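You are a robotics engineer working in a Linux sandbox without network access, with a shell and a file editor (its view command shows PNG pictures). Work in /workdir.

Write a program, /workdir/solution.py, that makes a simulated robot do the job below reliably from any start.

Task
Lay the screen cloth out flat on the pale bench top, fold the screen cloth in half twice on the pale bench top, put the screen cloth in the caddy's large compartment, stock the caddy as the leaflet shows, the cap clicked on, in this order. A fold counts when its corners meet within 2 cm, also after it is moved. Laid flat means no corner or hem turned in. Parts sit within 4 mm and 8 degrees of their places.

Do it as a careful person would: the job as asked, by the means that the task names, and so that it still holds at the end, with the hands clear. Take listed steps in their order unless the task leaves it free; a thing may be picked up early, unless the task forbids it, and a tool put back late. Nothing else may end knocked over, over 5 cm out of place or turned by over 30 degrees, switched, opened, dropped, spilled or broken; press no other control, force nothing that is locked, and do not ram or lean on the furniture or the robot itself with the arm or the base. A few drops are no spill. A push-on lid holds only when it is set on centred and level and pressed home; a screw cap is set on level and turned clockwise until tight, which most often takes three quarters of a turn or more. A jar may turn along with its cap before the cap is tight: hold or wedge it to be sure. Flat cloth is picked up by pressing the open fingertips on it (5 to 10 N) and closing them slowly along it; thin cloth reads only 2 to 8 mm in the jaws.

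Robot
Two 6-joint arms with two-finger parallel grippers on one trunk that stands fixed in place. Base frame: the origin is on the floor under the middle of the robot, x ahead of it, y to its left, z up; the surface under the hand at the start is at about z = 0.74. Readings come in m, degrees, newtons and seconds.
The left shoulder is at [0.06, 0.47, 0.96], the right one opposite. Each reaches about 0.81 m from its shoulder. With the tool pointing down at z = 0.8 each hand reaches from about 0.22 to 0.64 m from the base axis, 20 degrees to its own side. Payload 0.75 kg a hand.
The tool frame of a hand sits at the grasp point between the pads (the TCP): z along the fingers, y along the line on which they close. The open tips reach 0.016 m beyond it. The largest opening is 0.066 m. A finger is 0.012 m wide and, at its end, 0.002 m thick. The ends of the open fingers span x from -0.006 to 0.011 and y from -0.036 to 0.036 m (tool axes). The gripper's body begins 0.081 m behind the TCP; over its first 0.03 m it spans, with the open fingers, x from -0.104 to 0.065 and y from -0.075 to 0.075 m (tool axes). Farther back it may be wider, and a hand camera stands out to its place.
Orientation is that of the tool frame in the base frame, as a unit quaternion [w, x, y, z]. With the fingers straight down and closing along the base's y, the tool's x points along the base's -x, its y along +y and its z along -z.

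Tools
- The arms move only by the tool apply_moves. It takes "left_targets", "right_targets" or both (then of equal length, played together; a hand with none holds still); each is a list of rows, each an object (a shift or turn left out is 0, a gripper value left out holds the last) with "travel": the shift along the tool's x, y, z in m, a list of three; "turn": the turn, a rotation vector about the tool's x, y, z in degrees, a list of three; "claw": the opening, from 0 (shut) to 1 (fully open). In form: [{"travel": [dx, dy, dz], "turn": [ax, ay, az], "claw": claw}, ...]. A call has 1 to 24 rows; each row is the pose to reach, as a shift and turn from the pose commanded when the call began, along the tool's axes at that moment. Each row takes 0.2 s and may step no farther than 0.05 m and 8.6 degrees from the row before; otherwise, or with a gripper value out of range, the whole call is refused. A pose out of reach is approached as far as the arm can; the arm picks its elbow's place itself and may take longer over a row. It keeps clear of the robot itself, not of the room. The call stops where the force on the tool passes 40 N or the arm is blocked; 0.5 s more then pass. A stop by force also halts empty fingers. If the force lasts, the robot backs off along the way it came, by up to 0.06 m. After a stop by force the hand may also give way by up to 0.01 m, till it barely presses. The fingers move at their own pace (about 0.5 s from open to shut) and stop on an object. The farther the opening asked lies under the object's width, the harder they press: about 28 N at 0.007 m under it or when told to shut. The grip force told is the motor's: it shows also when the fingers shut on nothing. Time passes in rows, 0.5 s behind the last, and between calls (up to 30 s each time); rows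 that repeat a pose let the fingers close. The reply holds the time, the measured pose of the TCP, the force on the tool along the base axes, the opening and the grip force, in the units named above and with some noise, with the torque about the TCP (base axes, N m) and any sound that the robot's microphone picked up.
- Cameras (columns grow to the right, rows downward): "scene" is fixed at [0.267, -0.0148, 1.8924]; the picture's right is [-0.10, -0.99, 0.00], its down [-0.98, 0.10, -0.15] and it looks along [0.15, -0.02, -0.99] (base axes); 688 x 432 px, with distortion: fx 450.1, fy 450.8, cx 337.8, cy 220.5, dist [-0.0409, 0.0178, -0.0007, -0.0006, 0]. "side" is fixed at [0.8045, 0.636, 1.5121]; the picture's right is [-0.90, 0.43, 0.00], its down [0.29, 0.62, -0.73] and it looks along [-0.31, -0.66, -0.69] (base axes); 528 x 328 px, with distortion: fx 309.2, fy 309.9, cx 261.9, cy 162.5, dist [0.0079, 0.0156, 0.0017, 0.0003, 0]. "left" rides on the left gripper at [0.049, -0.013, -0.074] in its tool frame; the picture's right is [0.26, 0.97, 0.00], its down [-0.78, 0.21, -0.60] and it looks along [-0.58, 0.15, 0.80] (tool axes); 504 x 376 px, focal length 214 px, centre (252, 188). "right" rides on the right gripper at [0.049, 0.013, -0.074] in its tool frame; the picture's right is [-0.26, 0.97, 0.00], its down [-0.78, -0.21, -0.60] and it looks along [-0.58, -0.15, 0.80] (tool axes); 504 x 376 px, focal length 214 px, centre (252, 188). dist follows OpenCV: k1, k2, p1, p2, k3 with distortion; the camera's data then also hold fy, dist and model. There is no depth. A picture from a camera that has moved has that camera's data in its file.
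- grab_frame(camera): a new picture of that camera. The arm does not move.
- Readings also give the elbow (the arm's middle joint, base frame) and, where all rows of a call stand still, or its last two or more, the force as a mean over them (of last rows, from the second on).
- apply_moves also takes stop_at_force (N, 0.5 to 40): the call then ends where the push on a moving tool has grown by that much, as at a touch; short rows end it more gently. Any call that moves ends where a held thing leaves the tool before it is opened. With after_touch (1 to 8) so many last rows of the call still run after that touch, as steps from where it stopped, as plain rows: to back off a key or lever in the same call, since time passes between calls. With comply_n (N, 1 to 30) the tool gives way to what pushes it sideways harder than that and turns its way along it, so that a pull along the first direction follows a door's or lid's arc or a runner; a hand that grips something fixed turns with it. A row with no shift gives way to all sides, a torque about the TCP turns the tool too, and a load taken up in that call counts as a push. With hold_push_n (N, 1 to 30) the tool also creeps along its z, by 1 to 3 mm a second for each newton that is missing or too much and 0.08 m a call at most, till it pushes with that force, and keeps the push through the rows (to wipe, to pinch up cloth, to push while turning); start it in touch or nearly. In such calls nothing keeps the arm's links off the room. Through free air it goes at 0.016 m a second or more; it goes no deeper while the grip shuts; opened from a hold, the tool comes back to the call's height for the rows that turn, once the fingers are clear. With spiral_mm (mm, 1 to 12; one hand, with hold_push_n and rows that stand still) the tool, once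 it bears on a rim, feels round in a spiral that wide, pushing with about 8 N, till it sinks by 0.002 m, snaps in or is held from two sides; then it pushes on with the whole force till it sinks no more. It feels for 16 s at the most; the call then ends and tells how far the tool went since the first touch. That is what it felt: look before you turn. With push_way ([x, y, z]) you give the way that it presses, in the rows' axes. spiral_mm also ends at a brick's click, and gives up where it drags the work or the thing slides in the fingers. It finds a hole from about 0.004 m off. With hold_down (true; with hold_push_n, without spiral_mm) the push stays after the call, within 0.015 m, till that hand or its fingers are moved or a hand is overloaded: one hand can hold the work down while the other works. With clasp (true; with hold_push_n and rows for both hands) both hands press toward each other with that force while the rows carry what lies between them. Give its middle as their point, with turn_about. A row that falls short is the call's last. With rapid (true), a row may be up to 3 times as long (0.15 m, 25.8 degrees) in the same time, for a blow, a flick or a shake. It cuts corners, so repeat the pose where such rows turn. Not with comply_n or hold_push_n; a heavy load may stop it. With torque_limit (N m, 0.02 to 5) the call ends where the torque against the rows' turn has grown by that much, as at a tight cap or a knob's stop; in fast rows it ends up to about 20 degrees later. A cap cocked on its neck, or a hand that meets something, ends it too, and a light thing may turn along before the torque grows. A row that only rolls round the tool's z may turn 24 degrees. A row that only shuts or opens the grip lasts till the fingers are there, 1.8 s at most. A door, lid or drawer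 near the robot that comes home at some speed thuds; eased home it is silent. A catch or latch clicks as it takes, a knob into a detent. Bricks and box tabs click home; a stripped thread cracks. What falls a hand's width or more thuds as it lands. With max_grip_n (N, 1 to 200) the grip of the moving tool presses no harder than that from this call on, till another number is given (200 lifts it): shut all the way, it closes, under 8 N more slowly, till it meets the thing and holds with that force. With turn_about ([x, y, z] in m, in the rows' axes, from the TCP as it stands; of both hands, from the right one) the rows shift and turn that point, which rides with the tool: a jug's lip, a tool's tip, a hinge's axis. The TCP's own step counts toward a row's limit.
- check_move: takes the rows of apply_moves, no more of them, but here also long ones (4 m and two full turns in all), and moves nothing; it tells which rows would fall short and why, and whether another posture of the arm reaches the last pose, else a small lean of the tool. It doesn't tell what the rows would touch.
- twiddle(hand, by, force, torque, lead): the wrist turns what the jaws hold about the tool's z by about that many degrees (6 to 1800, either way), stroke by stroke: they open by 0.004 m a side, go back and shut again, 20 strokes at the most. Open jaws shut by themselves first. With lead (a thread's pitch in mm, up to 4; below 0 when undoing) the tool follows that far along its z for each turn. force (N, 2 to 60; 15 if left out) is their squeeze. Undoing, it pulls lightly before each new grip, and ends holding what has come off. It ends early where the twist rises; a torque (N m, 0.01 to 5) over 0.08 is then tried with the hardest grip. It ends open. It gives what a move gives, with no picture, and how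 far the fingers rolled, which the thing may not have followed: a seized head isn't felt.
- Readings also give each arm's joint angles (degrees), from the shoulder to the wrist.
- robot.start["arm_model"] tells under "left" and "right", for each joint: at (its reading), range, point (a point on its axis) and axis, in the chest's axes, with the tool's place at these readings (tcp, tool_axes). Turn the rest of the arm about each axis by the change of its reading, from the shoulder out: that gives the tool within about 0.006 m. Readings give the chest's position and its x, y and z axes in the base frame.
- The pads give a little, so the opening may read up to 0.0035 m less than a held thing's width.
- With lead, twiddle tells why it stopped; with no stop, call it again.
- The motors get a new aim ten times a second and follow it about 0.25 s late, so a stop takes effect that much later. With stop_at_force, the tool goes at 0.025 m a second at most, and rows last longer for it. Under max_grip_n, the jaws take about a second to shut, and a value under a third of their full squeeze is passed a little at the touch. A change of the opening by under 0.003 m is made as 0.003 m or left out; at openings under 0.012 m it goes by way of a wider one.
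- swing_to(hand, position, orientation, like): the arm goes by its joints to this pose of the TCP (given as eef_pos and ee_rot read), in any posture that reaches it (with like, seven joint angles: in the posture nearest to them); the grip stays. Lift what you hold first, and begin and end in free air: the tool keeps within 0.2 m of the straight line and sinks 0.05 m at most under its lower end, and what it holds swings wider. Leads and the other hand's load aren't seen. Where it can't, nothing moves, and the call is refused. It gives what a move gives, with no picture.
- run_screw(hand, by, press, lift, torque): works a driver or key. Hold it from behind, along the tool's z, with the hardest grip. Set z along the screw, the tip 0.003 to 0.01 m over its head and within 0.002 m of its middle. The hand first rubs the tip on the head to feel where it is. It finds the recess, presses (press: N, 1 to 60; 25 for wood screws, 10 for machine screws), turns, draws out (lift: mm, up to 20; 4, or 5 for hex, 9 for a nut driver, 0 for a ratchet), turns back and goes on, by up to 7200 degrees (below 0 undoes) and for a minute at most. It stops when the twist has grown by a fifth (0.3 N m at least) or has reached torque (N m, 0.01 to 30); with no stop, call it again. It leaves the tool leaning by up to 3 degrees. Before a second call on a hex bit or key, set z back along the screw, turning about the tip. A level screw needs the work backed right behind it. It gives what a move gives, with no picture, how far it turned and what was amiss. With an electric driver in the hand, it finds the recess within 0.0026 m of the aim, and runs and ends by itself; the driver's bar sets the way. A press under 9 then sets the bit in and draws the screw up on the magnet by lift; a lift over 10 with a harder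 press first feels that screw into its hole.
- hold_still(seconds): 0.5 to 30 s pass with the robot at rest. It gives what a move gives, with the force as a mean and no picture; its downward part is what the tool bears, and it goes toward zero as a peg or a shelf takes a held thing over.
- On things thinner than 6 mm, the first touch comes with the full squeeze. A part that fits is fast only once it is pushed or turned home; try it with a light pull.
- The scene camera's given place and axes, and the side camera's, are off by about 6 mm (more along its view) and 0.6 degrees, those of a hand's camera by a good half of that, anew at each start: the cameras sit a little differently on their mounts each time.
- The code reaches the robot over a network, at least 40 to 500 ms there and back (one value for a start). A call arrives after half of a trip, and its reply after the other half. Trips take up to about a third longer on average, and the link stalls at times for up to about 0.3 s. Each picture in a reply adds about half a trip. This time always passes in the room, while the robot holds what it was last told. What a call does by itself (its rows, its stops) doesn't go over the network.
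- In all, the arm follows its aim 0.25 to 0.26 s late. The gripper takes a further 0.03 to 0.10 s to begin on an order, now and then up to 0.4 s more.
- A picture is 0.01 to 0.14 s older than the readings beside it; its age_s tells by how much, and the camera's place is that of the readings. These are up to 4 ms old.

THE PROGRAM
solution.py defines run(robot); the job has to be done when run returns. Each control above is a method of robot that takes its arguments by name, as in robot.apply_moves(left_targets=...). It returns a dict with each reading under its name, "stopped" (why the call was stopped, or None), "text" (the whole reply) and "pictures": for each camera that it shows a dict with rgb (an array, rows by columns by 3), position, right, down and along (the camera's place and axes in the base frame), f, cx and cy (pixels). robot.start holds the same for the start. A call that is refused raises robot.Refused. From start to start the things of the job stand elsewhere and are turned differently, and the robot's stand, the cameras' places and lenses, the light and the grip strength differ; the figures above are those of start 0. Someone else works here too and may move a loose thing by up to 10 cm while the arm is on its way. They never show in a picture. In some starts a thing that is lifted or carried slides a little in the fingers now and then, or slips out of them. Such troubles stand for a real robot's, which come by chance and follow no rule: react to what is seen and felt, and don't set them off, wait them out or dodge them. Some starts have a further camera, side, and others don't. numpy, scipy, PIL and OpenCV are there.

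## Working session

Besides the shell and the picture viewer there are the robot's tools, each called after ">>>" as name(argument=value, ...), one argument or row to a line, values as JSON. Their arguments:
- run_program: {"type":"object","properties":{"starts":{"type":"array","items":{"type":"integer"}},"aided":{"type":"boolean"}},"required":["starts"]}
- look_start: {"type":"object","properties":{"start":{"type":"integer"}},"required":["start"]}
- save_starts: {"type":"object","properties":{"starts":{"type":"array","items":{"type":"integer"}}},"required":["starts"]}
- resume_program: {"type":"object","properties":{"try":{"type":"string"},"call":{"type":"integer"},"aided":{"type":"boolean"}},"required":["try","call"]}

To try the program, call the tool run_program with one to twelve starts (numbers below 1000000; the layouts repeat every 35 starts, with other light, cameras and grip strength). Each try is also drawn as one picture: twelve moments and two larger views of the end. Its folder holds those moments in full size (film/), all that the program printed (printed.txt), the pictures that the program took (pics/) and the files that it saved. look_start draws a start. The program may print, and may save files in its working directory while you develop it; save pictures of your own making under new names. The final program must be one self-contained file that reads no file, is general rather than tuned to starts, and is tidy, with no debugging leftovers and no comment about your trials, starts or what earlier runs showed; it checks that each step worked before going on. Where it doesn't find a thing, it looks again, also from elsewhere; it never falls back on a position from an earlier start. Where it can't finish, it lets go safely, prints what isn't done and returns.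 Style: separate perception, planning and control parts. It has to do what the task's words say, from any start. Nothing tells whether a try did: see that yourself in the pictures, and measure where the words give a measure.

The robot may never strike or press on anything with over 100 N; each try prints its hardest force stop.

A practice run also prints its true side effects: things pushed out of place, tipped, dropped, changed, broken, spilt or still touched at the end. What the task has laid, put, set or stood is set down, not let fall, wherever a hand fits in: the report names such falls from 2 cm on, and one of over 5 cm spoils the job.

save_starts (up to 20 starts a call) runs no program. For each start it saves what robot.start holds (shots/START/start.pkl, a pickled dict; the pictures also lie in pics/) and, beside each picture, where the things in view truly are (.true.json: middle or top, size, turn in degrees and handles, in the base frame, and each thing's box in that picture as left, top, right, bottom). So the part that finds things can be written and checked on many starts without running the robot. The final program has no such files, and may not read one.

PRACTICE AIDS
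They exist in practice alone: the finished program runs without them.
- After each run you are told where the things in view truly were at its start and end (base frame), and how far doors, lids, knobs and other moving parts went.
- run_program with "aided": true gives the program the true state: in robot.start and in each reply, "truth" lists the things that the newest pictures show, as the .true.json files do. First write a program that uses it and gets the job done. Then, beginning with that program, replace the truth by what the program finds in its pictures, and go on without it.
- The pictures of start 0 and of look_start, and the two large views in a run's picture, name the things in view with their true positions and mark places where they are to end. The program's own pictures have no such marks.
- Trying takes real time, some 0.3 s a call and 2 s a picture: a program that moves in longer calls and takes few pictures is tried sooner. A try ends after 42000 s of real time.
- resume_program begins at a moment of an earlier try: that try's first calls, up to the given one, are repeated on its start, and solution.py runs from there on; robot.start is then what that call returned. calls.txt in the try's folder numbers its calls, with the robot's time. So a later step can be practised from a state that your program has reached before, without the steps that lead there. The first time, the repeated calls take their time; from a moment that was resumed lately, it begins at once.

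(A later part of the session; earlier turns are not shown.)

```bash
cd /workdir/src; cat 34_plan_folds.py; cat ../dev/dry.py; cat ../dev/dbg.py
```

```text
# ======================================================================================
# Planning: folding the cloth and taking it to the caddy
#
# For each fold both hands lift the cloth by the ends of the line on which it is to
# fold, so that the halves hang side by side, and lay it down trailing.
# ======================================================================================

FOLD_HANG, SPINE_HANG = 0.129, 0.126          # how far the cloth hangs below the fingertips in the first and the second fold
FOLD_OFFSET = 0.0015                          # of the grips from the middle: the half that comes to lie below falls short
RIDGE_LIFT = 0.015                            # how high the doubled cloth is drawn, so that it rises in a ridge,
RIDGE_DRAWS = (0.035, 0.026)                  # and how far
RIDGE_SKEW = 2.5                              # degrees by which it is drawn aslant: the ridge tends to stray to the right
RIDGE_SPAN = 0.115                            # between the hands on that ridge
DOUBLED_SHAPE = [(0.045, 0.12), (0.02, 0.147), (-0.135, 0.147), (-0.135, -0.147), (0.02, -0.147), (0.045, -0.12)]      # with room to draw it
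SCOOP_WIDTHS = np.linspace(0.05, 0, 11)
# Stations of the hand that draws the folded cloth: how far to the left of the compartment's middle, how high, how far rolled
UP_TO_CADDY = [(0.23, 0.045, 45), (0.2, 0.013, 45)]
INTO_CADDY = [(0.11, 0.06, 45), (-0.03, 0.055, 45), (-0.058, 0.02, 32)]


def ways_about(best, ways):
    return {way: ((way - best) / 18) ** 2 for way in ways}


def drawing_out(hang):
    """Ways back from the end, and heights, along which a doubled cloth is drawn over the bench, taut, before it is lowered."""
    return [(hang + 0.095, hang + 0.012), (hang + 0.03, hang - 0.018), (0.088, hang - 0.034), (0.042, 0.058), (0.0, 0.012)]


def slipped_out(pose):
    return pose.shifted(-0.05 * pose.axes[:, 2])


def tipping_over(path, way, angle):
    """The path with the hand tipping over towards the heading way as it sinks, so that the fold in its fingers lies down."""
    shares = [np.clip((BENCH_Z + 0.1 - pose.tip[2]) / 0.08, 0, 1) for pose in path]
    turn = np.radians(angle) * np.r_[direction(way + 90), 0]
    return [Pose.with_tip(pose.tip, turn_matrix(share * turn) @ pose.axes) for pose, share in zip(path, shares)]


def tipped_far(errors, paths, way, solids):
    """The paths with each hand tipping over as far as it can."""
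    for side in SIDES[::-1]:
        for angle in range(45, 0, -5):
            option = {**paths, side: tipping_over(paths[side], way, angle)}
            whole = {hand: [*path, path[-1], slipped_out(path[-1])] for hand, path in option.items()}
            if all(reach_left(errors[side], pose) > 1 for pose in whole[side]) and paths_clear(whole, solids):
                paths = option
                log('tipped', side, angle)  #D
                break
    return paths


def plan_hang_and_lay(errors, bench, grips, lifted, trail, tilts=(0, 0)):
    """Paths that raise the cloth by two pinches, lifted so high already, and lay it down on a trail; and their heading."""
    key, twists = bar_between(grips, lifted)
    top = np.r_[key[:2], BENCH_Z + trail.steps[0][1] + 0.033, key[3:]]
    rising = bar_paths(errors, [key, top], twists, tilts)
    if paths_clear(rising, bench.solids()) and (lay := plan_bar_lay(errors, bench, top, twists, trail, tilts)):
        laying = tipped_far(errors, *lay, bench.solids())
        return {side: rising[side] + laying[side] for side in SIDES}, lay[1]
    return None


def second_fold_strain(bench, ends, way):
    """What it costs the hands to get at the line of the second fold, if the first is laid down at these places."""
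    left, right = (lean_to_reach(side, at_height(ends - back * direction(way), BENCH_Z)) for side, back in zip(SIDES, (0, 0.085)))
    room = np.min([solid.beside(ends + 0.09 * direction(way)) for solid in TRUNK + bench.standing()], axis=0)
    return sum(np.maximum(excess, 0) ** 2 for excess in ((left - 8) / 6, (right + 5) / 5, (0.11 - room) / 0.01))


def plan_first_fold(errors, bench):
    """Pinches at the two ends of a middle line of the flat cloth, paths that lay it down doubled, and their heading.
    It is laid aslant, so that both hands can get at the line of the second fold."""
    frame, options = bench.cloth.frame(), []
    middles = (frame + np.roll(frame, 1, 0)) / 2
    for ends in middles[[[0, 2], [2, 0], [1, 3], [3, 1]]]:
        along = unit(ends[1] - ends[0])
        line = ends + FOLD_OFFSET * direction(heading(along) + 90)
        spots = [Spot(end + 0.014 * way, heading(along), 0, 0.04) for end, way in zip(line, (along, -along))]
        options += itertools.islice(pinch_pairs(errors, spots, bench.solids()), 4)
    trail = Trail(drawing_out(FOLD_HANG), DOUBLED_SHAPE, ways_about(145, range(130, 171, 8)), partial(second_fold_strain, bench))
    for grips in sorted(options, key=lambda grips: sum(grip.cost for grip in grips.values())):
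        if lay := plan_hang_and_lay(errors, bench, grips, 0.035, trail):
            return grips, *lay
    return None


def beside_ridge(errors, grip):
    """From where the right hand comes to the ridge, past the left one."""
    return replace(grip, place=grip.place + 0.12 * direction(grip.yaw - 90)).hovering(errors)


def spine_grips(errors, bench, fold, inward):
    """The ways to take the line of the second fold, best first: the left hand's pinch by the first fold,
    and both hands' grips on the ridge that it has drawn. The hands lean apart to make room."""
    yaw, solids = heading(inward) + RIDGE_SKEW, bench.solids()
    for draw, roll, tilt in itertools.product(RIDGE_DRAWS, (0, -10), (30, 35, 25, 40, 45)):
        first = Pinch(fold + 0.015 * inward + FOLD_OFFSET * direction(yaw + 90), yaw, tilt, 0.046, roll=-2)
        drawn = first.place - draw * direction(yaw)
        grips = {"left": replace(first, place=drawn, roll=0), "right": Pinch(drawn + RIDGE_SPAN * direction(yaw), yaw, tilt - 37, 0.04, roll=roll)}
        if (first.possible(errors["left"], solids) and all(grip.possible(errors[side], solids) for side, grip in grips.items())
                and transit({"left": grips["left"].above(RIDGE_LIFT), "right": stowed("right")},
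                            {"right": beside_ridge(errors["right"], grips["right"])}, 0.25)):
            yield first, grips


def plan_second_fold(errors, bench):
    """The left hand's pinch, both hands' grips on the ridge, paths that lay the cloth down with its spine
    towards the caddy, and their heading."""
    near = bench.corner[0] + 0.18, max(bench.caddy.middle[1] + 0.29, -0.08)
    trail = Trail(drawing_out(SPINE_HANG), sheet_shape(0.125, 0.135), ways_about(-100, range(-131, -90, 8)),
                  lambda ends, _: (length(ends - near) / 0.08) ** 2)
    for first, grips in spine_grips(errors, bench, *bench.cloth.side_facing(bench.fold_faces)):
        if lay := plan_hang_and_lay(errors, bench, grips, RIDGE_LIFT, trail, [grip.tilt for grip in grips.values()]):
            log('F2 plan', mm(first.place), round(first.yaw), [g.tilt for g in grips.values()], [mm(p[-1].tip[:2]) for p in lay[0].values()], lay[1])  #D
            return first, grips, *lay
    return None


def slanted(place, height, way, roll):
    """The key for a hand that draws the cloth towards the heading way, rolled so that its fingers point back along it."""
    return [*place, BENCH_Z + height, way + 90, 0, -roll]


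def plan_spine_draw(errors, bench, stations, tries):
    """The poses in which the closing fingers take the middle of the spine, the lower one sliding under it, and a path
    that draws the cloth through the stations. It never hangs free, and the drag evens out its layers."""
    middle, inward = bench.cloth.side_facing(bench.fold_faces)
    spine, way, box = middle - bench.cloth.depth(middle)[0] * inward, heading(-inward), bench.compartment()
    for roll in (45, 40, 35, 30, 25):
        closing = [slanted(spine + (0.024 + 0.005 * min(tries, 2) - out) * inward, max(0.003 + up, 0.007), way, roll)
                   for out, up in np.outer(SCOOP_WIDTHS / 2, direction(roll))]
        keys = [slanted(box.place((0, across)), height, box.yaw - 90, min(roll, most)) for across, height, most in stations]
        paths = [hand_path(errors, rows) for rows in (closing, filled_in([closing[-1], slanted(spine, 0.05, way, roll), *keys]))]
        if all(paths_clear({errors.side: path}, bench.solids(), 0.002) for path in paths):
            log('carry plan', mm(spine), round(way), roll)  #D
            return paths
    return None


def open_corner(bench):
    """Where the four corners of the twice folded cloth meet."""
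    return bench.cloth.corner_towards(direction(heading(bench.fold_faces) + 135))[0]
# kinematic stand-in for catching bugs: imports /workdir/solution.py
import sys,os,importlib.util,numpy as np
os.makedirs('/tmp/dry',exist_ok=True); os.chdir('/tmp/dry'); open('log.txt','w').close()
sp=importlib.util.spec_from_file_location('S','/workdir/solution.py'); S=importlib.util.module_from_spec(sp); sys.modules['S']=S; sp.loader.exec_module(S)
class Fake:
    class Refused(Exception): pass
    def __init__(s):
        s.p={k:S.stowed(k) for k in S.SIDES}; s.w={k:0.066 for k in S.SIDES}; s.t=0; s.C=[[0.28,0.03,0.741],[0.574,0.03,0.741],[0.574,-0.264,0.741],[0.28,-0.264,0.741]]; s.start=s.r()
    def r(s):
        d=dict(t=s.t,stopped=None,text='',truth=[dict(name='screen cloth',own_corners=s.C,top_z=0.75,lies_open=1)])
        for k in S.SIDES:
            p=S.forward(k,S.RIG[0].arms[k].aim) if S.RIG[0] and S.RIG[0].robot._r is s else s.p[k]
            d.update({k+'_eef_pos':p.place.tolist(),k+'_ee_rot':S.quaternion(p.axes),k+'_gripper_width':max(s.w[k],0.0032),k+'_contact_force':[0,0,0]})
        return d
    def apply_moves(s,**kw):
        for k in S.SIDES:
            rows=kw.get(k+'_targets')
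            if rows:
                assert len(rows)<=24; n=len(rows)
                for r in rows: s.w[k]=r.get('claw',s.w[k]/0.066)*0.066
        s.t+=0.2*n+0.9; return s.r()
    def swing_to(s,**kw): s.t+=1.5; return s.r()
    def hold_still(s,seconds): s.t+=seconds; return s.r()
    def grab_frame(s,camera):
        p=S.stowed('left'); a=p.axes@S.CAMERA_AXES['left']
        return {**s.r(),'pictures':{camera:dict(rgb=np.zeros((376,504,3),np.uint8),position=p.place,right=a[:,0],down=a[:,1],along=a[:,2],f=214,cx=252,cy=188)}}
def bench_at(dx=0,dy=0):
    b=S.Bench.__new__(S.Bench); b.corner=np.array([0.25+dx,0.48+dy]); b.tray=S.replace(S.TRAY,middle=np.array([0.33+dx,0.18+dy])); b.caddy=S.replace(S.CADDY,middle=np.array([0.5+dx,-0.435+dy])); b.cloth=None
    b.loose={S.BRUSH:S.resting(S.BRUSH,b.tray.middle,0.744)}; b.seated=[]; b.berth=0.045; b.failed={p:[] for p in S.PARTS}; b.fold_faces=None; return b
def rect(m,way,l,w): return S.Outline(np.array(m)+np.array([[l/2,w/2],[-l/2,w/2],[-l/2,-w/2],[l/2,-w/2]])@S.rot_z(way)[:2,:2].T)
_cf=S.Arm.command_for
def cf(a,pose):
    r=S.reach_left(a.errors,pose)
    if not r>=0: S.log('OUT OF REACH',a.side,S.mm(pose.tip),r)
    return _cf(a,pose)
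S.Arm.command_for=cf
S.bear_down=lambda *a,**k:None
def make():
    S.RIG[0]=None; rig=S.begin(Fake()); rig.scene_pose=S.stowed('left')
    for a in rig.arms.values(): a.in_step=True
    return rig
import pickle, time, os, traceback
from PIL import Image
np.set_printoptions(precision=4, suppress=True, linewidth=250)
T0=time.time(); NP=[0]; RIG=[None]; TRUTH={}
def mm(a): return np.round(1000*np.asarray(a,float),1).tolist()
def log(*a):
    r=RIG[0]
    with open('log.txt','a') as f: print('[%d t%.0f]'%(r.robot.n,r.reply['t']) if r else '',*a,file=f)
def thing(rig,name): return TRUTH.get(name)
def true_part(rig,part):
    t=TRUTH.get(part.name)
    return 'TRUE(%s foot %.1f tilt %s%s)'%(mm(t['centre'][:2]),1000*t['foot_top_z'][0],t['tilt'],'' if t['n']==rig.robot.n else ' old') if t else 'TRUE?'
def shot(view,tag,pieces=(),k=1):
    im=np.ascontiguousarray(np.clip(view.rgb,0,255).astype(np.uint8))
    for P,c in pieces: cv2.polylines(im,[cv2.convexHull((view.project(P).clip(-2000,2000)*16).astype(np.int32))],True,(255,0,255),1,cv2.LINE_AA,4)
    Image.fromarray(im).save('s%03d_%s.jpg'%(RIG[0].robot.n,tag),quality=92)
def pack(v): return dict(rgb=np.clip(v.rgb+0.5,0,255).astype(np.uint8),place=v.pose.place,axes=v.pose.axes,focal=v.focal,centre=v.centre,dist=v.distortion,hidden=v.hidden)
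def state(rig):
    return dict(scene=(rig.scene_pose.place,rig.scene_pose.axes),arms={s:dict(e=a.errors.values,cmd=(a.command.place,a.command.axes),aim=a.aim,way=a.way,trim=a.trim,opening=a.opening) for s,a in rig.arms.items()})
def load_state(rig,name):
    d=pickle.load(open(name,'rb')); rig.scene_pose=Pose(*d['scene'])
    for s,a in rig.arms.items():
        v=d['arms'][s]; a.errors.values=v['e']; a.command=Pose(*v['cmd']); a.aim=v['aim']; a.way=v['way']; a.trim=v['trim']; a.opening=v['opening']; a.in_step=True
    rig.robot.n=d['n']; return d
class Counted:
    def __init__(s,robot,base=0): s._r=robot; s.n=base; s.start=robot.start; s.Refused=robot.Refused; s.note(robot.start)
    def note(s,r):
        for t in r.get('truth') or []: TRUTH[t['name']]={**t,'n':s.n}
    def __getattr__(s,k):
        f=getattr(s._r,k)
        def g(**kw):
            r=f(**kw); s.n+=1; s.note(r); L=r['text'].split('\n'); i=[j for j,l in enumerate(L) if l.startswith('chest axes')]
            note=[l for l in L[i[0]+1:] if not l.startswith('stops so far')] if i else []
            if note or r.get('stopped'): log('NOTE',k,' | '.join(note)[:400],'STOPPED',r.get('stopped'),{a:b for a,b in r.items() if 'sound' in a or 'hear' in a})
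            return r
        return g
def begin(robot,path=None):
    rig=RIG[0]=Rig(Counted(robot))
    if path: rig.extra=load_state(rig,'/workdir/runs/'+path)
    return rig
def checkpoint(rig,name,**extra):
    rig.take(rig.robot.hold_still(seconds=0.5))
    pickle.dump({**state(rig),'n':rig.robot.n,**extra},open(name+'.pkl','wb')); log('CHECKPOINT',name,'real %.0f'%(time.time()-T0))
def top_view(view,marks=(),lo=(0.2,-0.6),hi=(0.75,0.5),cell=0.0015,outline=None):
    g=Grid(np.array(lo),np.array(hi),cell); im=np.clip(cv2.remap(view.rgb.astype(np.float32),g.pixels(view),None,cv2.INTER_CUBIC),0,255).astype(np.uint8)
    if outline is not None: cv2.polylines(im,[(g.index(outline.points)[:,::-1]*16).astype(np.int32)],True,(0,0,255),1,cv2.LINE_AA,4)
    for k,m in enumerate(marks):
        p=tuple(int(v) for v in g.index(np.array(m))[::-1]); cv2.circle(im,p,3,(255,0,0),1); cv2.putText(im,str(k),(p[0]+4,p[1]-4),0,.4,(255,0,0),1)
    return im
def top(rig,tag,view=None,extra=(),**kw):
    view=view or rig.look('scene'); c=TRUTH.get('screen cloth') or {}
    Image.fromarray(top_view(view,list(c.get('own_corners',[]))+list(extra),**kw)).save('s%03d_%s_top.jpg'%(rig.robot.n,tag),quality=92)
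    return view
def keep(view,tag,h=None):
    rig=RIG[0]; d=dict(view=pack(view),truth={k:v for k,v in TRUTH.items()},n=rig.robot.n)
    if h is not None:
        hand=h.arm.pose; g=h.held.carried(h.grip,hand)
        d.update(part=h.part.name,side=h.side,hand=(hand.place,hand.axes),guess=(g.foot,g.axis),width=h.arm.width,seated=[p.name for p in h.bench.seated],caddy=(h.bench.caddy.middle,h.bench.caddy.yaw))
    pickle.dump(d,open('k%03d_%s.pkl'%(rig.robot.n,tag),'wb'))
def tc():
    t=TRUTH.get('screen cloth'); return np.array(t['own_corners'])
def clog(tag):
    t=TRUTH.get('screen cloth')
    if t: C=tc(); log(tag,'corners',np.round(C*1000).astype(int).tolist(),'gaps',np.round(1000*length(C[:,None]-C[None])[np.triu_indices(4,1)]).astype(int).tolist(),'open',t['lies_open'],'top',t['top_z'],'' if t['n']==RIG[0].robot.n else 'old')
def csnap(scene,bench,tag,extra=()):
    rig=RIG[0]; o=bench.cloth; clog(tag)
    if o is None: return
    l,b=o.sides(); log(tag,'area %.3f'%(o.area/CLOTH_SIDE**2),'sides',mm(l),'bulge',mm(b),'miss',mm(-o.depth(o.full_corners())),'FLAT' if lies_flat(o) else '')
    top(rig,tag,scene,lo=bench.place(-0.02,1.04),hi=bench.place(0.46,0.08),cell=0.0016)
    pickle.dump(dict(view=pack(scene),outline=o.points,truth=dict(TRUTH),held=np.array(extra),corner=bench.corner,tray=(bench.tray.middle,bench.tray.yaw),caddy=(bench.caddy.middle,bench.caddy.yaw)),open('c%03d_%s.pkl'%(rig.robot.n,tag),'wb'))
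FILM=[]
def film(rig,tag,cams):
    if tag in FILM:
        for c in cams:
            try: shot(rig.look(c),tag+'_'+c[0])
            except rig.robot.Refused: pass
        clog(tag)
def rejoin(robot,path,n):
    rig=begin(robot,path); rig.robot.n=n
    for s in SIDES: rig.arms[s].lost_command(); rig.arms[s].opening=rig.arms[s].width; rig.resume(s)
    return rig
SNAPS=itertools.count()
def stage_hook(rig,bench,k): checkpoint(rig,'st%d_%d'%(k,rig.robot.n+1),faces=bench.fold_faces)
def layers(bench,order):
    C=tc()*1000; m,inw=bench.cloth.side_facing(bench.fold_faces); m=m*1000; rt=np.array([inw[1],-inw[0]])
    log('LAYERS u',np.round((C[order,:2]-m)@inw).astype(int),'v',np.round((C[order,:2]-m)@rt).astype(int),'z',np.round(C[order,2]-740).astype(int),'max %.0f'%length(C[:,None]-C[None]).max(),'top',TRUTH['screen cloth']['top_z'],'share %.2f'%(4*bench.cloth.share),mm(bench.cloth.box()))
def layer_order():
    C=tc(); r=np.argsort(C[:,1]); R=sorted(r[:2],key=lambda i:C[i,2]); L=sorted(r[2:],key=lambda i:C[i,2]); return [R[1],R[0],L[0],L[1]]
def mid_hook(bench): pass
USE_TRUTH=[False]
def rise_hook(rig,bench,view,corner,yaw,seen):
    shot(view,'peek'); z=None; i=None
    if 'screen cloth' in TRUTH:
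        C=tc(); m=length(C[:,:2]-corner)<0.06; z=C[m,2]-BENCH_Z; i=(corner-C[m,:2])@direction(yaw)
    log('RISE',mm(seen.rise),'true',None if z is None else mm(z),'pointed','%s%s'%('P' if seen.pointed else 'b','S' if seen.shaded else 'l'),'in',None if i is None else mm(i),'lack',mm(-bench.cloth.depth(corner)[0]),'yaw %.0f share %.2f'%(yaw,bench.cloth.share))
    pickle.dump(dict(view=pack(view),truth=dict(TRUTH),outline=bench.cloth.points,corner=corner,out=direction(yaw),scene=rig.scene_pose.place,sview=pack(bench.scene)),open('p%03d.pkl'%rig.robot.n,'wb'))

def lee(o): return round(1000*next((l for l in np.arange(-0.009,0.03,0.0005) if lies_folded(o,2,l)),0.099),1)
```

```bash
cd /workdir/dev; cat > d11.py <<'E'
from dry import *
for dx,dy in ((0,0),(0.05,0.1),(-0.05,-0.05),(0.05,-0.05),(-0.05,0.1)):
    rig=make(); b=bench_at(dx,dy); b.scene=None; b.cloth=rect(b.compartment().middle+[0,0.008],0,0.15,0.15); b.fold_faces=S.direction(-90)
    c=S.open_corner(b); print(c)
    for side in S.SIDES:
      for y in (0,20,45,70,90):
        out=[]
        for back,z in ((0,0.07),(0.07,0.065),(0.11,0.055)):
            for tilt in (0,15,32):
                p=S.reaching(rig.errors[side],S.at_height(c-back*S.direction(y),S.BENCH_Z+z),y,tilt)
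                out.append('   --   ' if p is None else '%3d/%4.2f'%(round(1000*S.clearance(S.hand_balls(p,0.066),b.solids())),S.slant(p.point(S.CAMERA_PLACE[side]),c,y)))
        print(side,y,out)
E
python3 d11.py; grep -n "def reaching" -A16 ../src/31_plan_hands.py; grep -n "def hand_axes" -A8 ../src/*.py; grep -n "CADDY\b.*=\|COMPARTMENT.*=\|LINING.*=" ../src/*.py
```

```text
[ 0.539 -0.352]
left 0 ['   --   ', '   --   ', '   --   ', '   --   ', '   --   ', '   --   ', '   --   ', '   --   ', '   --   ']
left 20 ['   --   ', '   --   ', '   --   ', '   --   ', '   --   ', '   --   ', '   --   ', '   --   ', '   --   ']
left 45 ['   --   ', '   --   ', '   --   ', '   --   ', '   --   ', '   --   ', '   --   ', '   --   ', '   --   ']
left 70 ['   --   ', '   --   ', '   --   ', '   --   ', '   --   ', '   --   ', '   --   ', '   --   ', '   --   ']
left 90 ['   --   ', '   --   ', '   --   ', '   --   ', '   --   ', '   --   ', '   --   ', '   --   ', '   --   ']
right 0 ['107/0.29', '147/0.47', '181/0.72', ' 31/0.75', ' 30/0.99', '   --   ', ' 22/1.09', ' 21/1.38', ' 20/2.00']
right 20 ['112/0.29', '150/0.47', '   --   ', ' 30/0.75', ' 30/0.99', '   --   ', ' 29/1.09', ' 30/1.38', '   --   ']
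right 45 ['133/0.29', '155/0.47', '157/0.72', ' 50/0.75', ' 50/0.99', ' 52/1.36', ' 71/1.09', ' 69/1.38', ' 62/1.86']
right 70 ['140/0.29', '144/0.47', '147/0.72', ' 32/0.75', ' 32/0.99', ' 31/1.36', ' 33/1.09', ' 33/1.38', ' 34/1.86']
right 90 ['139/0.29', '137/0.47', '134/0.72', ' 29/0.75', ' 28/0.99', ' 27/1.36', ' 20/1.09', ' 19/1.38', ' 18/1.86']
[ 0.589 -0.252]
left 0 ['   --   ', '   --   ', '   --   ', '   --   ', '   --   ', '   --   ', '   --   ', '   --   ', '   --   ']
left 20 ['   --   ', '   --   ', '   --   ', '   --   ', '   --   ', '   --   ', '   --   ', '   --   ', '   --   ']
left 45 ['   --   ', '   --   ', '   --   ', '   --   ', '   --   ', '   --   ', '   --   ', '   --   ', '   --   ']
left 70 ['   --   ', '   --   ', '   --   ', '   --   ', '   --   ', '   --   ', '   --   ', '   --   ', '   --   ']
left 90 ['   --   ', '   --   ', '   --   ', '   --   ', '   --   ', '   --   ', '   --   ', '   --   ', '   --   ']
right 0 ['107/0.29', '147/0.47', '181/0.72', ' 31/0.75', ' 30/0.99', ' 29/1.36', ' 22/1.09', ' 21/1.38', ' 20/1.86']
right 20 ['112/0.29', '150/0.47', '169/0.72', ' 30/0.75', ' 30/0.99', '   --   ', ' 29/1.09', ' 30/1.38', '   --   ']
right 45 ['133/0.29', '155/0.47', '157/0.72', ' 50/0.75', ' 50/0.99', ' 52/1.36', ' 71/1.09', ' 69/1.38', ' 62/1.86']
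right 70 ['140/0.29', '144/0.47', '147/0.72', ' 32/0.75', ' 32/0.99', ' 31/1.36', ' 33/1.09', ' 33/1.38', ' 34/1.86']
right 90 ['139/0.29', '137/0.47', '134/0.72', ' 29/0.75', ' 28/0.99', ' 27/1.36', ' 20/1.09', ' 19/1.38', ' 18/1.86']
[ 0.489 -0.402]
left 0 ['   --   ', '   --   ', '   --   ', '   --   ', '   --   ', '   --   ', '   --   ', '   --   ', '   --   ']
left 20 ['   --   ', '   --   ', '   --   ', '   --   ', '   --   ', '   --   ', '   --   ', '   --   ', '   --   ']
left 45 ['   --   ', '   --   ', '   --   ', '   --   ', '   --   ', '   --   ', '   --   ', '   --   ', '   --   ']
left 70 ['   --   ', '   --   ', '   --   ', '   --   ', '   --   ', '   --   ', '   --   ', '   --   ', '   --   ']
left 90 ['   --   ', '   --   ', '   --   ', '   --   ', '   --   ', '   --   ', '   --   ', '   --   ', '   --   ']
right 0 ['107/0.29', '147/0.47', '   --   ', ' 31/0.75', ' 30/0.99', '   --   ', ' 22/1.09', ' 21/1.38', '   --   ']
right 20 ['112/0.29', '150/0.47', '   --   ', ' 30/0.75', ' 30/0.99', '   --   ', ' 29/1.09', ' 30/1.38', '   --   ']
right 45 ['133/0.29', '155/0.47', '157/0.72', ' 50/0.75', ' 50/0.99', ' 52/1.36', ' 71/1.09', ' 69/1.38', ' 62/1.86']
right 70 ['140/0.29', '144/0.47', '147/0.72', ' 32/0.75', ' 32/0.99', ' 31/1.36', ' 33/1.09', ' 33/1.38', ' 34/1.86']
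right 90 ['139/0.29', '137/0.47', '134/0.72', ' 29/0.75', ' 28/0.99', ' 27/1.36', ' 20/1.09', ' 19/1.38', ' 18/1.86']
[ 0.589 -0.402]
left 0 ['   --   ', '   --   ', '   --   ', '   --   ', '   --   ', '   --   ', '   --   ', '   --   ', '   --   ']
left 20 ['   --   ', '   --   ', '   --   ', '   --   ', '   --   ', '   --   ', '   --   ', '   --   ', '   --   ']
left 45 ['   --   ', '   --   ', '   --   ', '   --   ', '   --   ', '   --   ', '   --   ', '   --   ', '   --   ']
left 70 ['   --   ', '   --   ', '   --   ', '   --   ', '   --   ', '   --   ', '   --   ', '   --   ', '   --   ']
left 90 ['   --   ', '   --   ', '   --   ', '   --   ', '   --   ', '   --   ', '   --   ', '   --   ', '   --   ']
right 0 ['107/0.29', '147/0.47', '181/0.72', ' 31/0.75', ' 30/0.99', '   --   ', ' 22/1.09', ' 21/1.38', '   --   ']
right 20 ['112/0.29', '150/0.47', '169/0.72', ' 30/0.75', ' 30/0.99', ' 29/1.36', ' 29/1.09', ' 30/1.38', '   --   ']
right 45 ['133/0.29', '155/0.47', '157/0.72', ' 50/0.75', ' 50/0.99', ' 52/1.36', ' 71/1.09', ' 69/1.38', ' 62/1.86']
right 70 ['140/0.29', '144/0.47', '147/0.72', ' 32/0.75', ' 32/0.99', ' 31/1.36', ' 33/1.09', ' 33/1.38', ' 34/1.86']
right 90 ['139/0.29', '137/0.47', '134/0.72', ' 29/0.75', ' 28/0.99', ' 27/1.36', ' 20/1.09', ' 19/1.38', ' 18/1.86']
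[ 0.489 -0.252]
left 0 ['   --   ', '   --   ', '   --   ', '   --   ', '   --   ', '   --   ', '   --   ', '   --   ', '   --   ']
left 20 ['   --   ', '   --   ', '   --   ', '   --   ', '   --   ', '   --   ', '   --   ', '   --   ', '   --   ']
left 45 ['   --   ', '   --   ', '   --   ', '   --   ', '   --   ', '   --   ', '   --   ', '   --   ', '   --   ']
left 70 ['   --   ', '   --   ', '   --   ', '   --   ', '   --   ', '   --   ', '   --   ', '   --   ', '   --   ']
left 90 ['   --   ', '   --   ', '   --   ', '   --   ', '   --   ', '   --   ', '   --   ', '   --   ', '   --   ']
right 0 ['107/0.29', '147/0.47', '181/0.72', ' 31/0.75', ' 30/0.99', ' 29/1.36', ' 22/1.09', ' 21/1.38', ' 20/1.86']
right 20 ['112/0.29', '150/0.47', '   --   ', ' 30/0.75', ' 30/0.99', '   --   ', ' 29/1.09', ' 30/1.38', '   --   ']
right 45 ['133/0.29', '155/0.47', '157/0.72', ' 50/0.75', ' 50/0.99', ' 52/1.36', ' 71/1.09', ' 69/1.38', ' 62/1.86']
right 70 ['140/0.29', '144/0.47', '147/0.72', ' 32/0.75', ' 32/0.99', ' 31/1.36', ' 33/1.09', ' 33/1.38', ' 34/1.86']
right 90 ['139/0.29', '137/0.47', '134/0.72', ' 29/0.75', ' 28/0.99', ' 27/1.36', ' 20/1.09', ' 19/1.38', ' 18/1.86']
20:def reaching(errors, tip, yaw, tilt=0.0, roll=0.0):
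21-    """A pose with the fingers tilted towards the heading yaw and rolled to the right of it,
22-    and leaning outwards no more than they must; or None."""
23-    radial = rot_z(heading(tip - SHOULDER[errors.side]))
24-    axes = radial.T @ hand_axes(yaw, tilt) @ rot_x(roll)
25-    out, across, up = axes[:, 2] * (HAND + TIP[2])
26-    least = lean_to_reach(errors.side, tip, np.hypot(out, up), np.sqrt(WRIST_REACH ** 2 - across ** 2))
27-    for lean in np.arange(max(least - np.degrees(np.arctan2(out, -up)), 0), 95, 2.0):
28-        pose = Pose.with_tip(tip, radial @ rot_y(-lean) @ axes)
29-        if reach_left(errors, pose) > 1.5:
30-            return pose
31-    return None
32-
33-
34-def level_tilt(side, tip, yaw):
35-    """The least tilt with which level fingertips reach a point; 0 if there is none."""
36-    tilts = np.array(sorted(range(-32, 42, 2), key=abs))
../src/10_geometry.py:71:def hand_axes(yaw, lean=0.0):
../src/10_geometry.py-72-    """Tool axes with the fingers down, leaning towards the heading yaw, and closing across it."""
../src/10_geometry.py-73-    return rot_z(yaw) @ rot_y(-lean) @ FINGERS_DOWN
../src/10_geometry.py-74-
../src/10_geometry.py-75-
../src/10_geometry.py-76-@dataclass
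../src/10_geometry.py-77-class Pose:
../src/10_geometry.py-78-    place: np.ndarray
../src/10_geometry.py-79-    axes: np.ndarray
../src/24_bench.py:8:LINING = 0.004                    # the floors of the tray and the caddy lie this high above the bench
../src/24_bench.py:10:CADDY = Solid(np.zeros(2), BENCH_Z + 0.036, half=(0.14, 0.106))
../src/24_bench.py:11:COMPARTMENT = Solid(np.array([-0.036, 0.0]), BENCH_Z + LINING, half=(0.1, 0.101))
../src/24_bench.py:83:        return replace(COMPARTMENT, middle=self.caddy.place(COMPARTMENT.middle), yaw=self.caddy.yaw)
../src/34_plan_folds.py:19:UP_TO_CADDY = [(0.23, 0.045, 45), (0.2, 0.013, 45)]
../src/34_plan_folds.py:20:INTO_CADDY = [(0.11, 0.06, 45), (-0.03, 0.055, 45), (-0.058, 0.02, 32)]
```

```bash
cd /workdir/dev; python3 - <<'E'
from ed import sub
sub('dev/t14.py',("P=lambda back,z,tilt=32: reaching(e,at_height(c-back*direction(yaw),z),yaw,tilt)","P=lambda back,z,tilt=32: next(p for t in (tilt if k else min(tilt,15),15,0) if (p:=reaching(e,at_height(c-back*direction(yaw),z),yaw,t)))"))
E
grep -n "P=lambda" t14.py; python3 build.py dbg.py t14.py; sed -i '/print(\[round(1000/d' d10.py; python3 d10.py
```

```text
24:        yaw=bench.caddy.yaw+turn; P=lambda back,z,tilt=32: next(p for t in (tilt if k else min(tilt,15),15,0) if (p:=reaching(e,at_height(c-back*direction(yaw),z),yaw,t)))
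0.0 [ 0.539 -0.352]
0.0 [ 0.589 -0.252]
0.0 [ 0.489 -0.402]
0.0 [ 0.589 -0.402]
0.0 [ 0.489 -0.252]
[19 t30] NUDGE [-26.7, -34.2] [7.2, 9.2] 1.9 1.9 [0 0 0]
[19 t30] NUDGE [-26.7, -34.2] [7.2, 9.2] 1.9 1.9 [0 0 0]
[19 t30] NUDGE [-26.7, -34.2] [7.2, 9.2] 1.9 1.9 [0 0 0]
[19 t30] NUDGE [-26.7, -34.2] [7.2, 9.2] 1.9 1.9 [0 0 0]
[7 t10] OUT OF REACH right [421.9, -287.1, 802.1] -1.0891210035312575
[7 t10] OUT OF REACH right [428.7, -292.7, 803.2] -0.2813075399953302
[19 t30] NUDGE [-26.7, -34.2] [7.2, 9.2] 1.9 1.9 [0 0 0]
[29 t48] OUT OF REACH right [421.9, -287.1, 802.1] -1.0891210035312575
[29 t48] OUT OF REACH right [428.7, -292.7, 803.2] -0.2813075399953302
```

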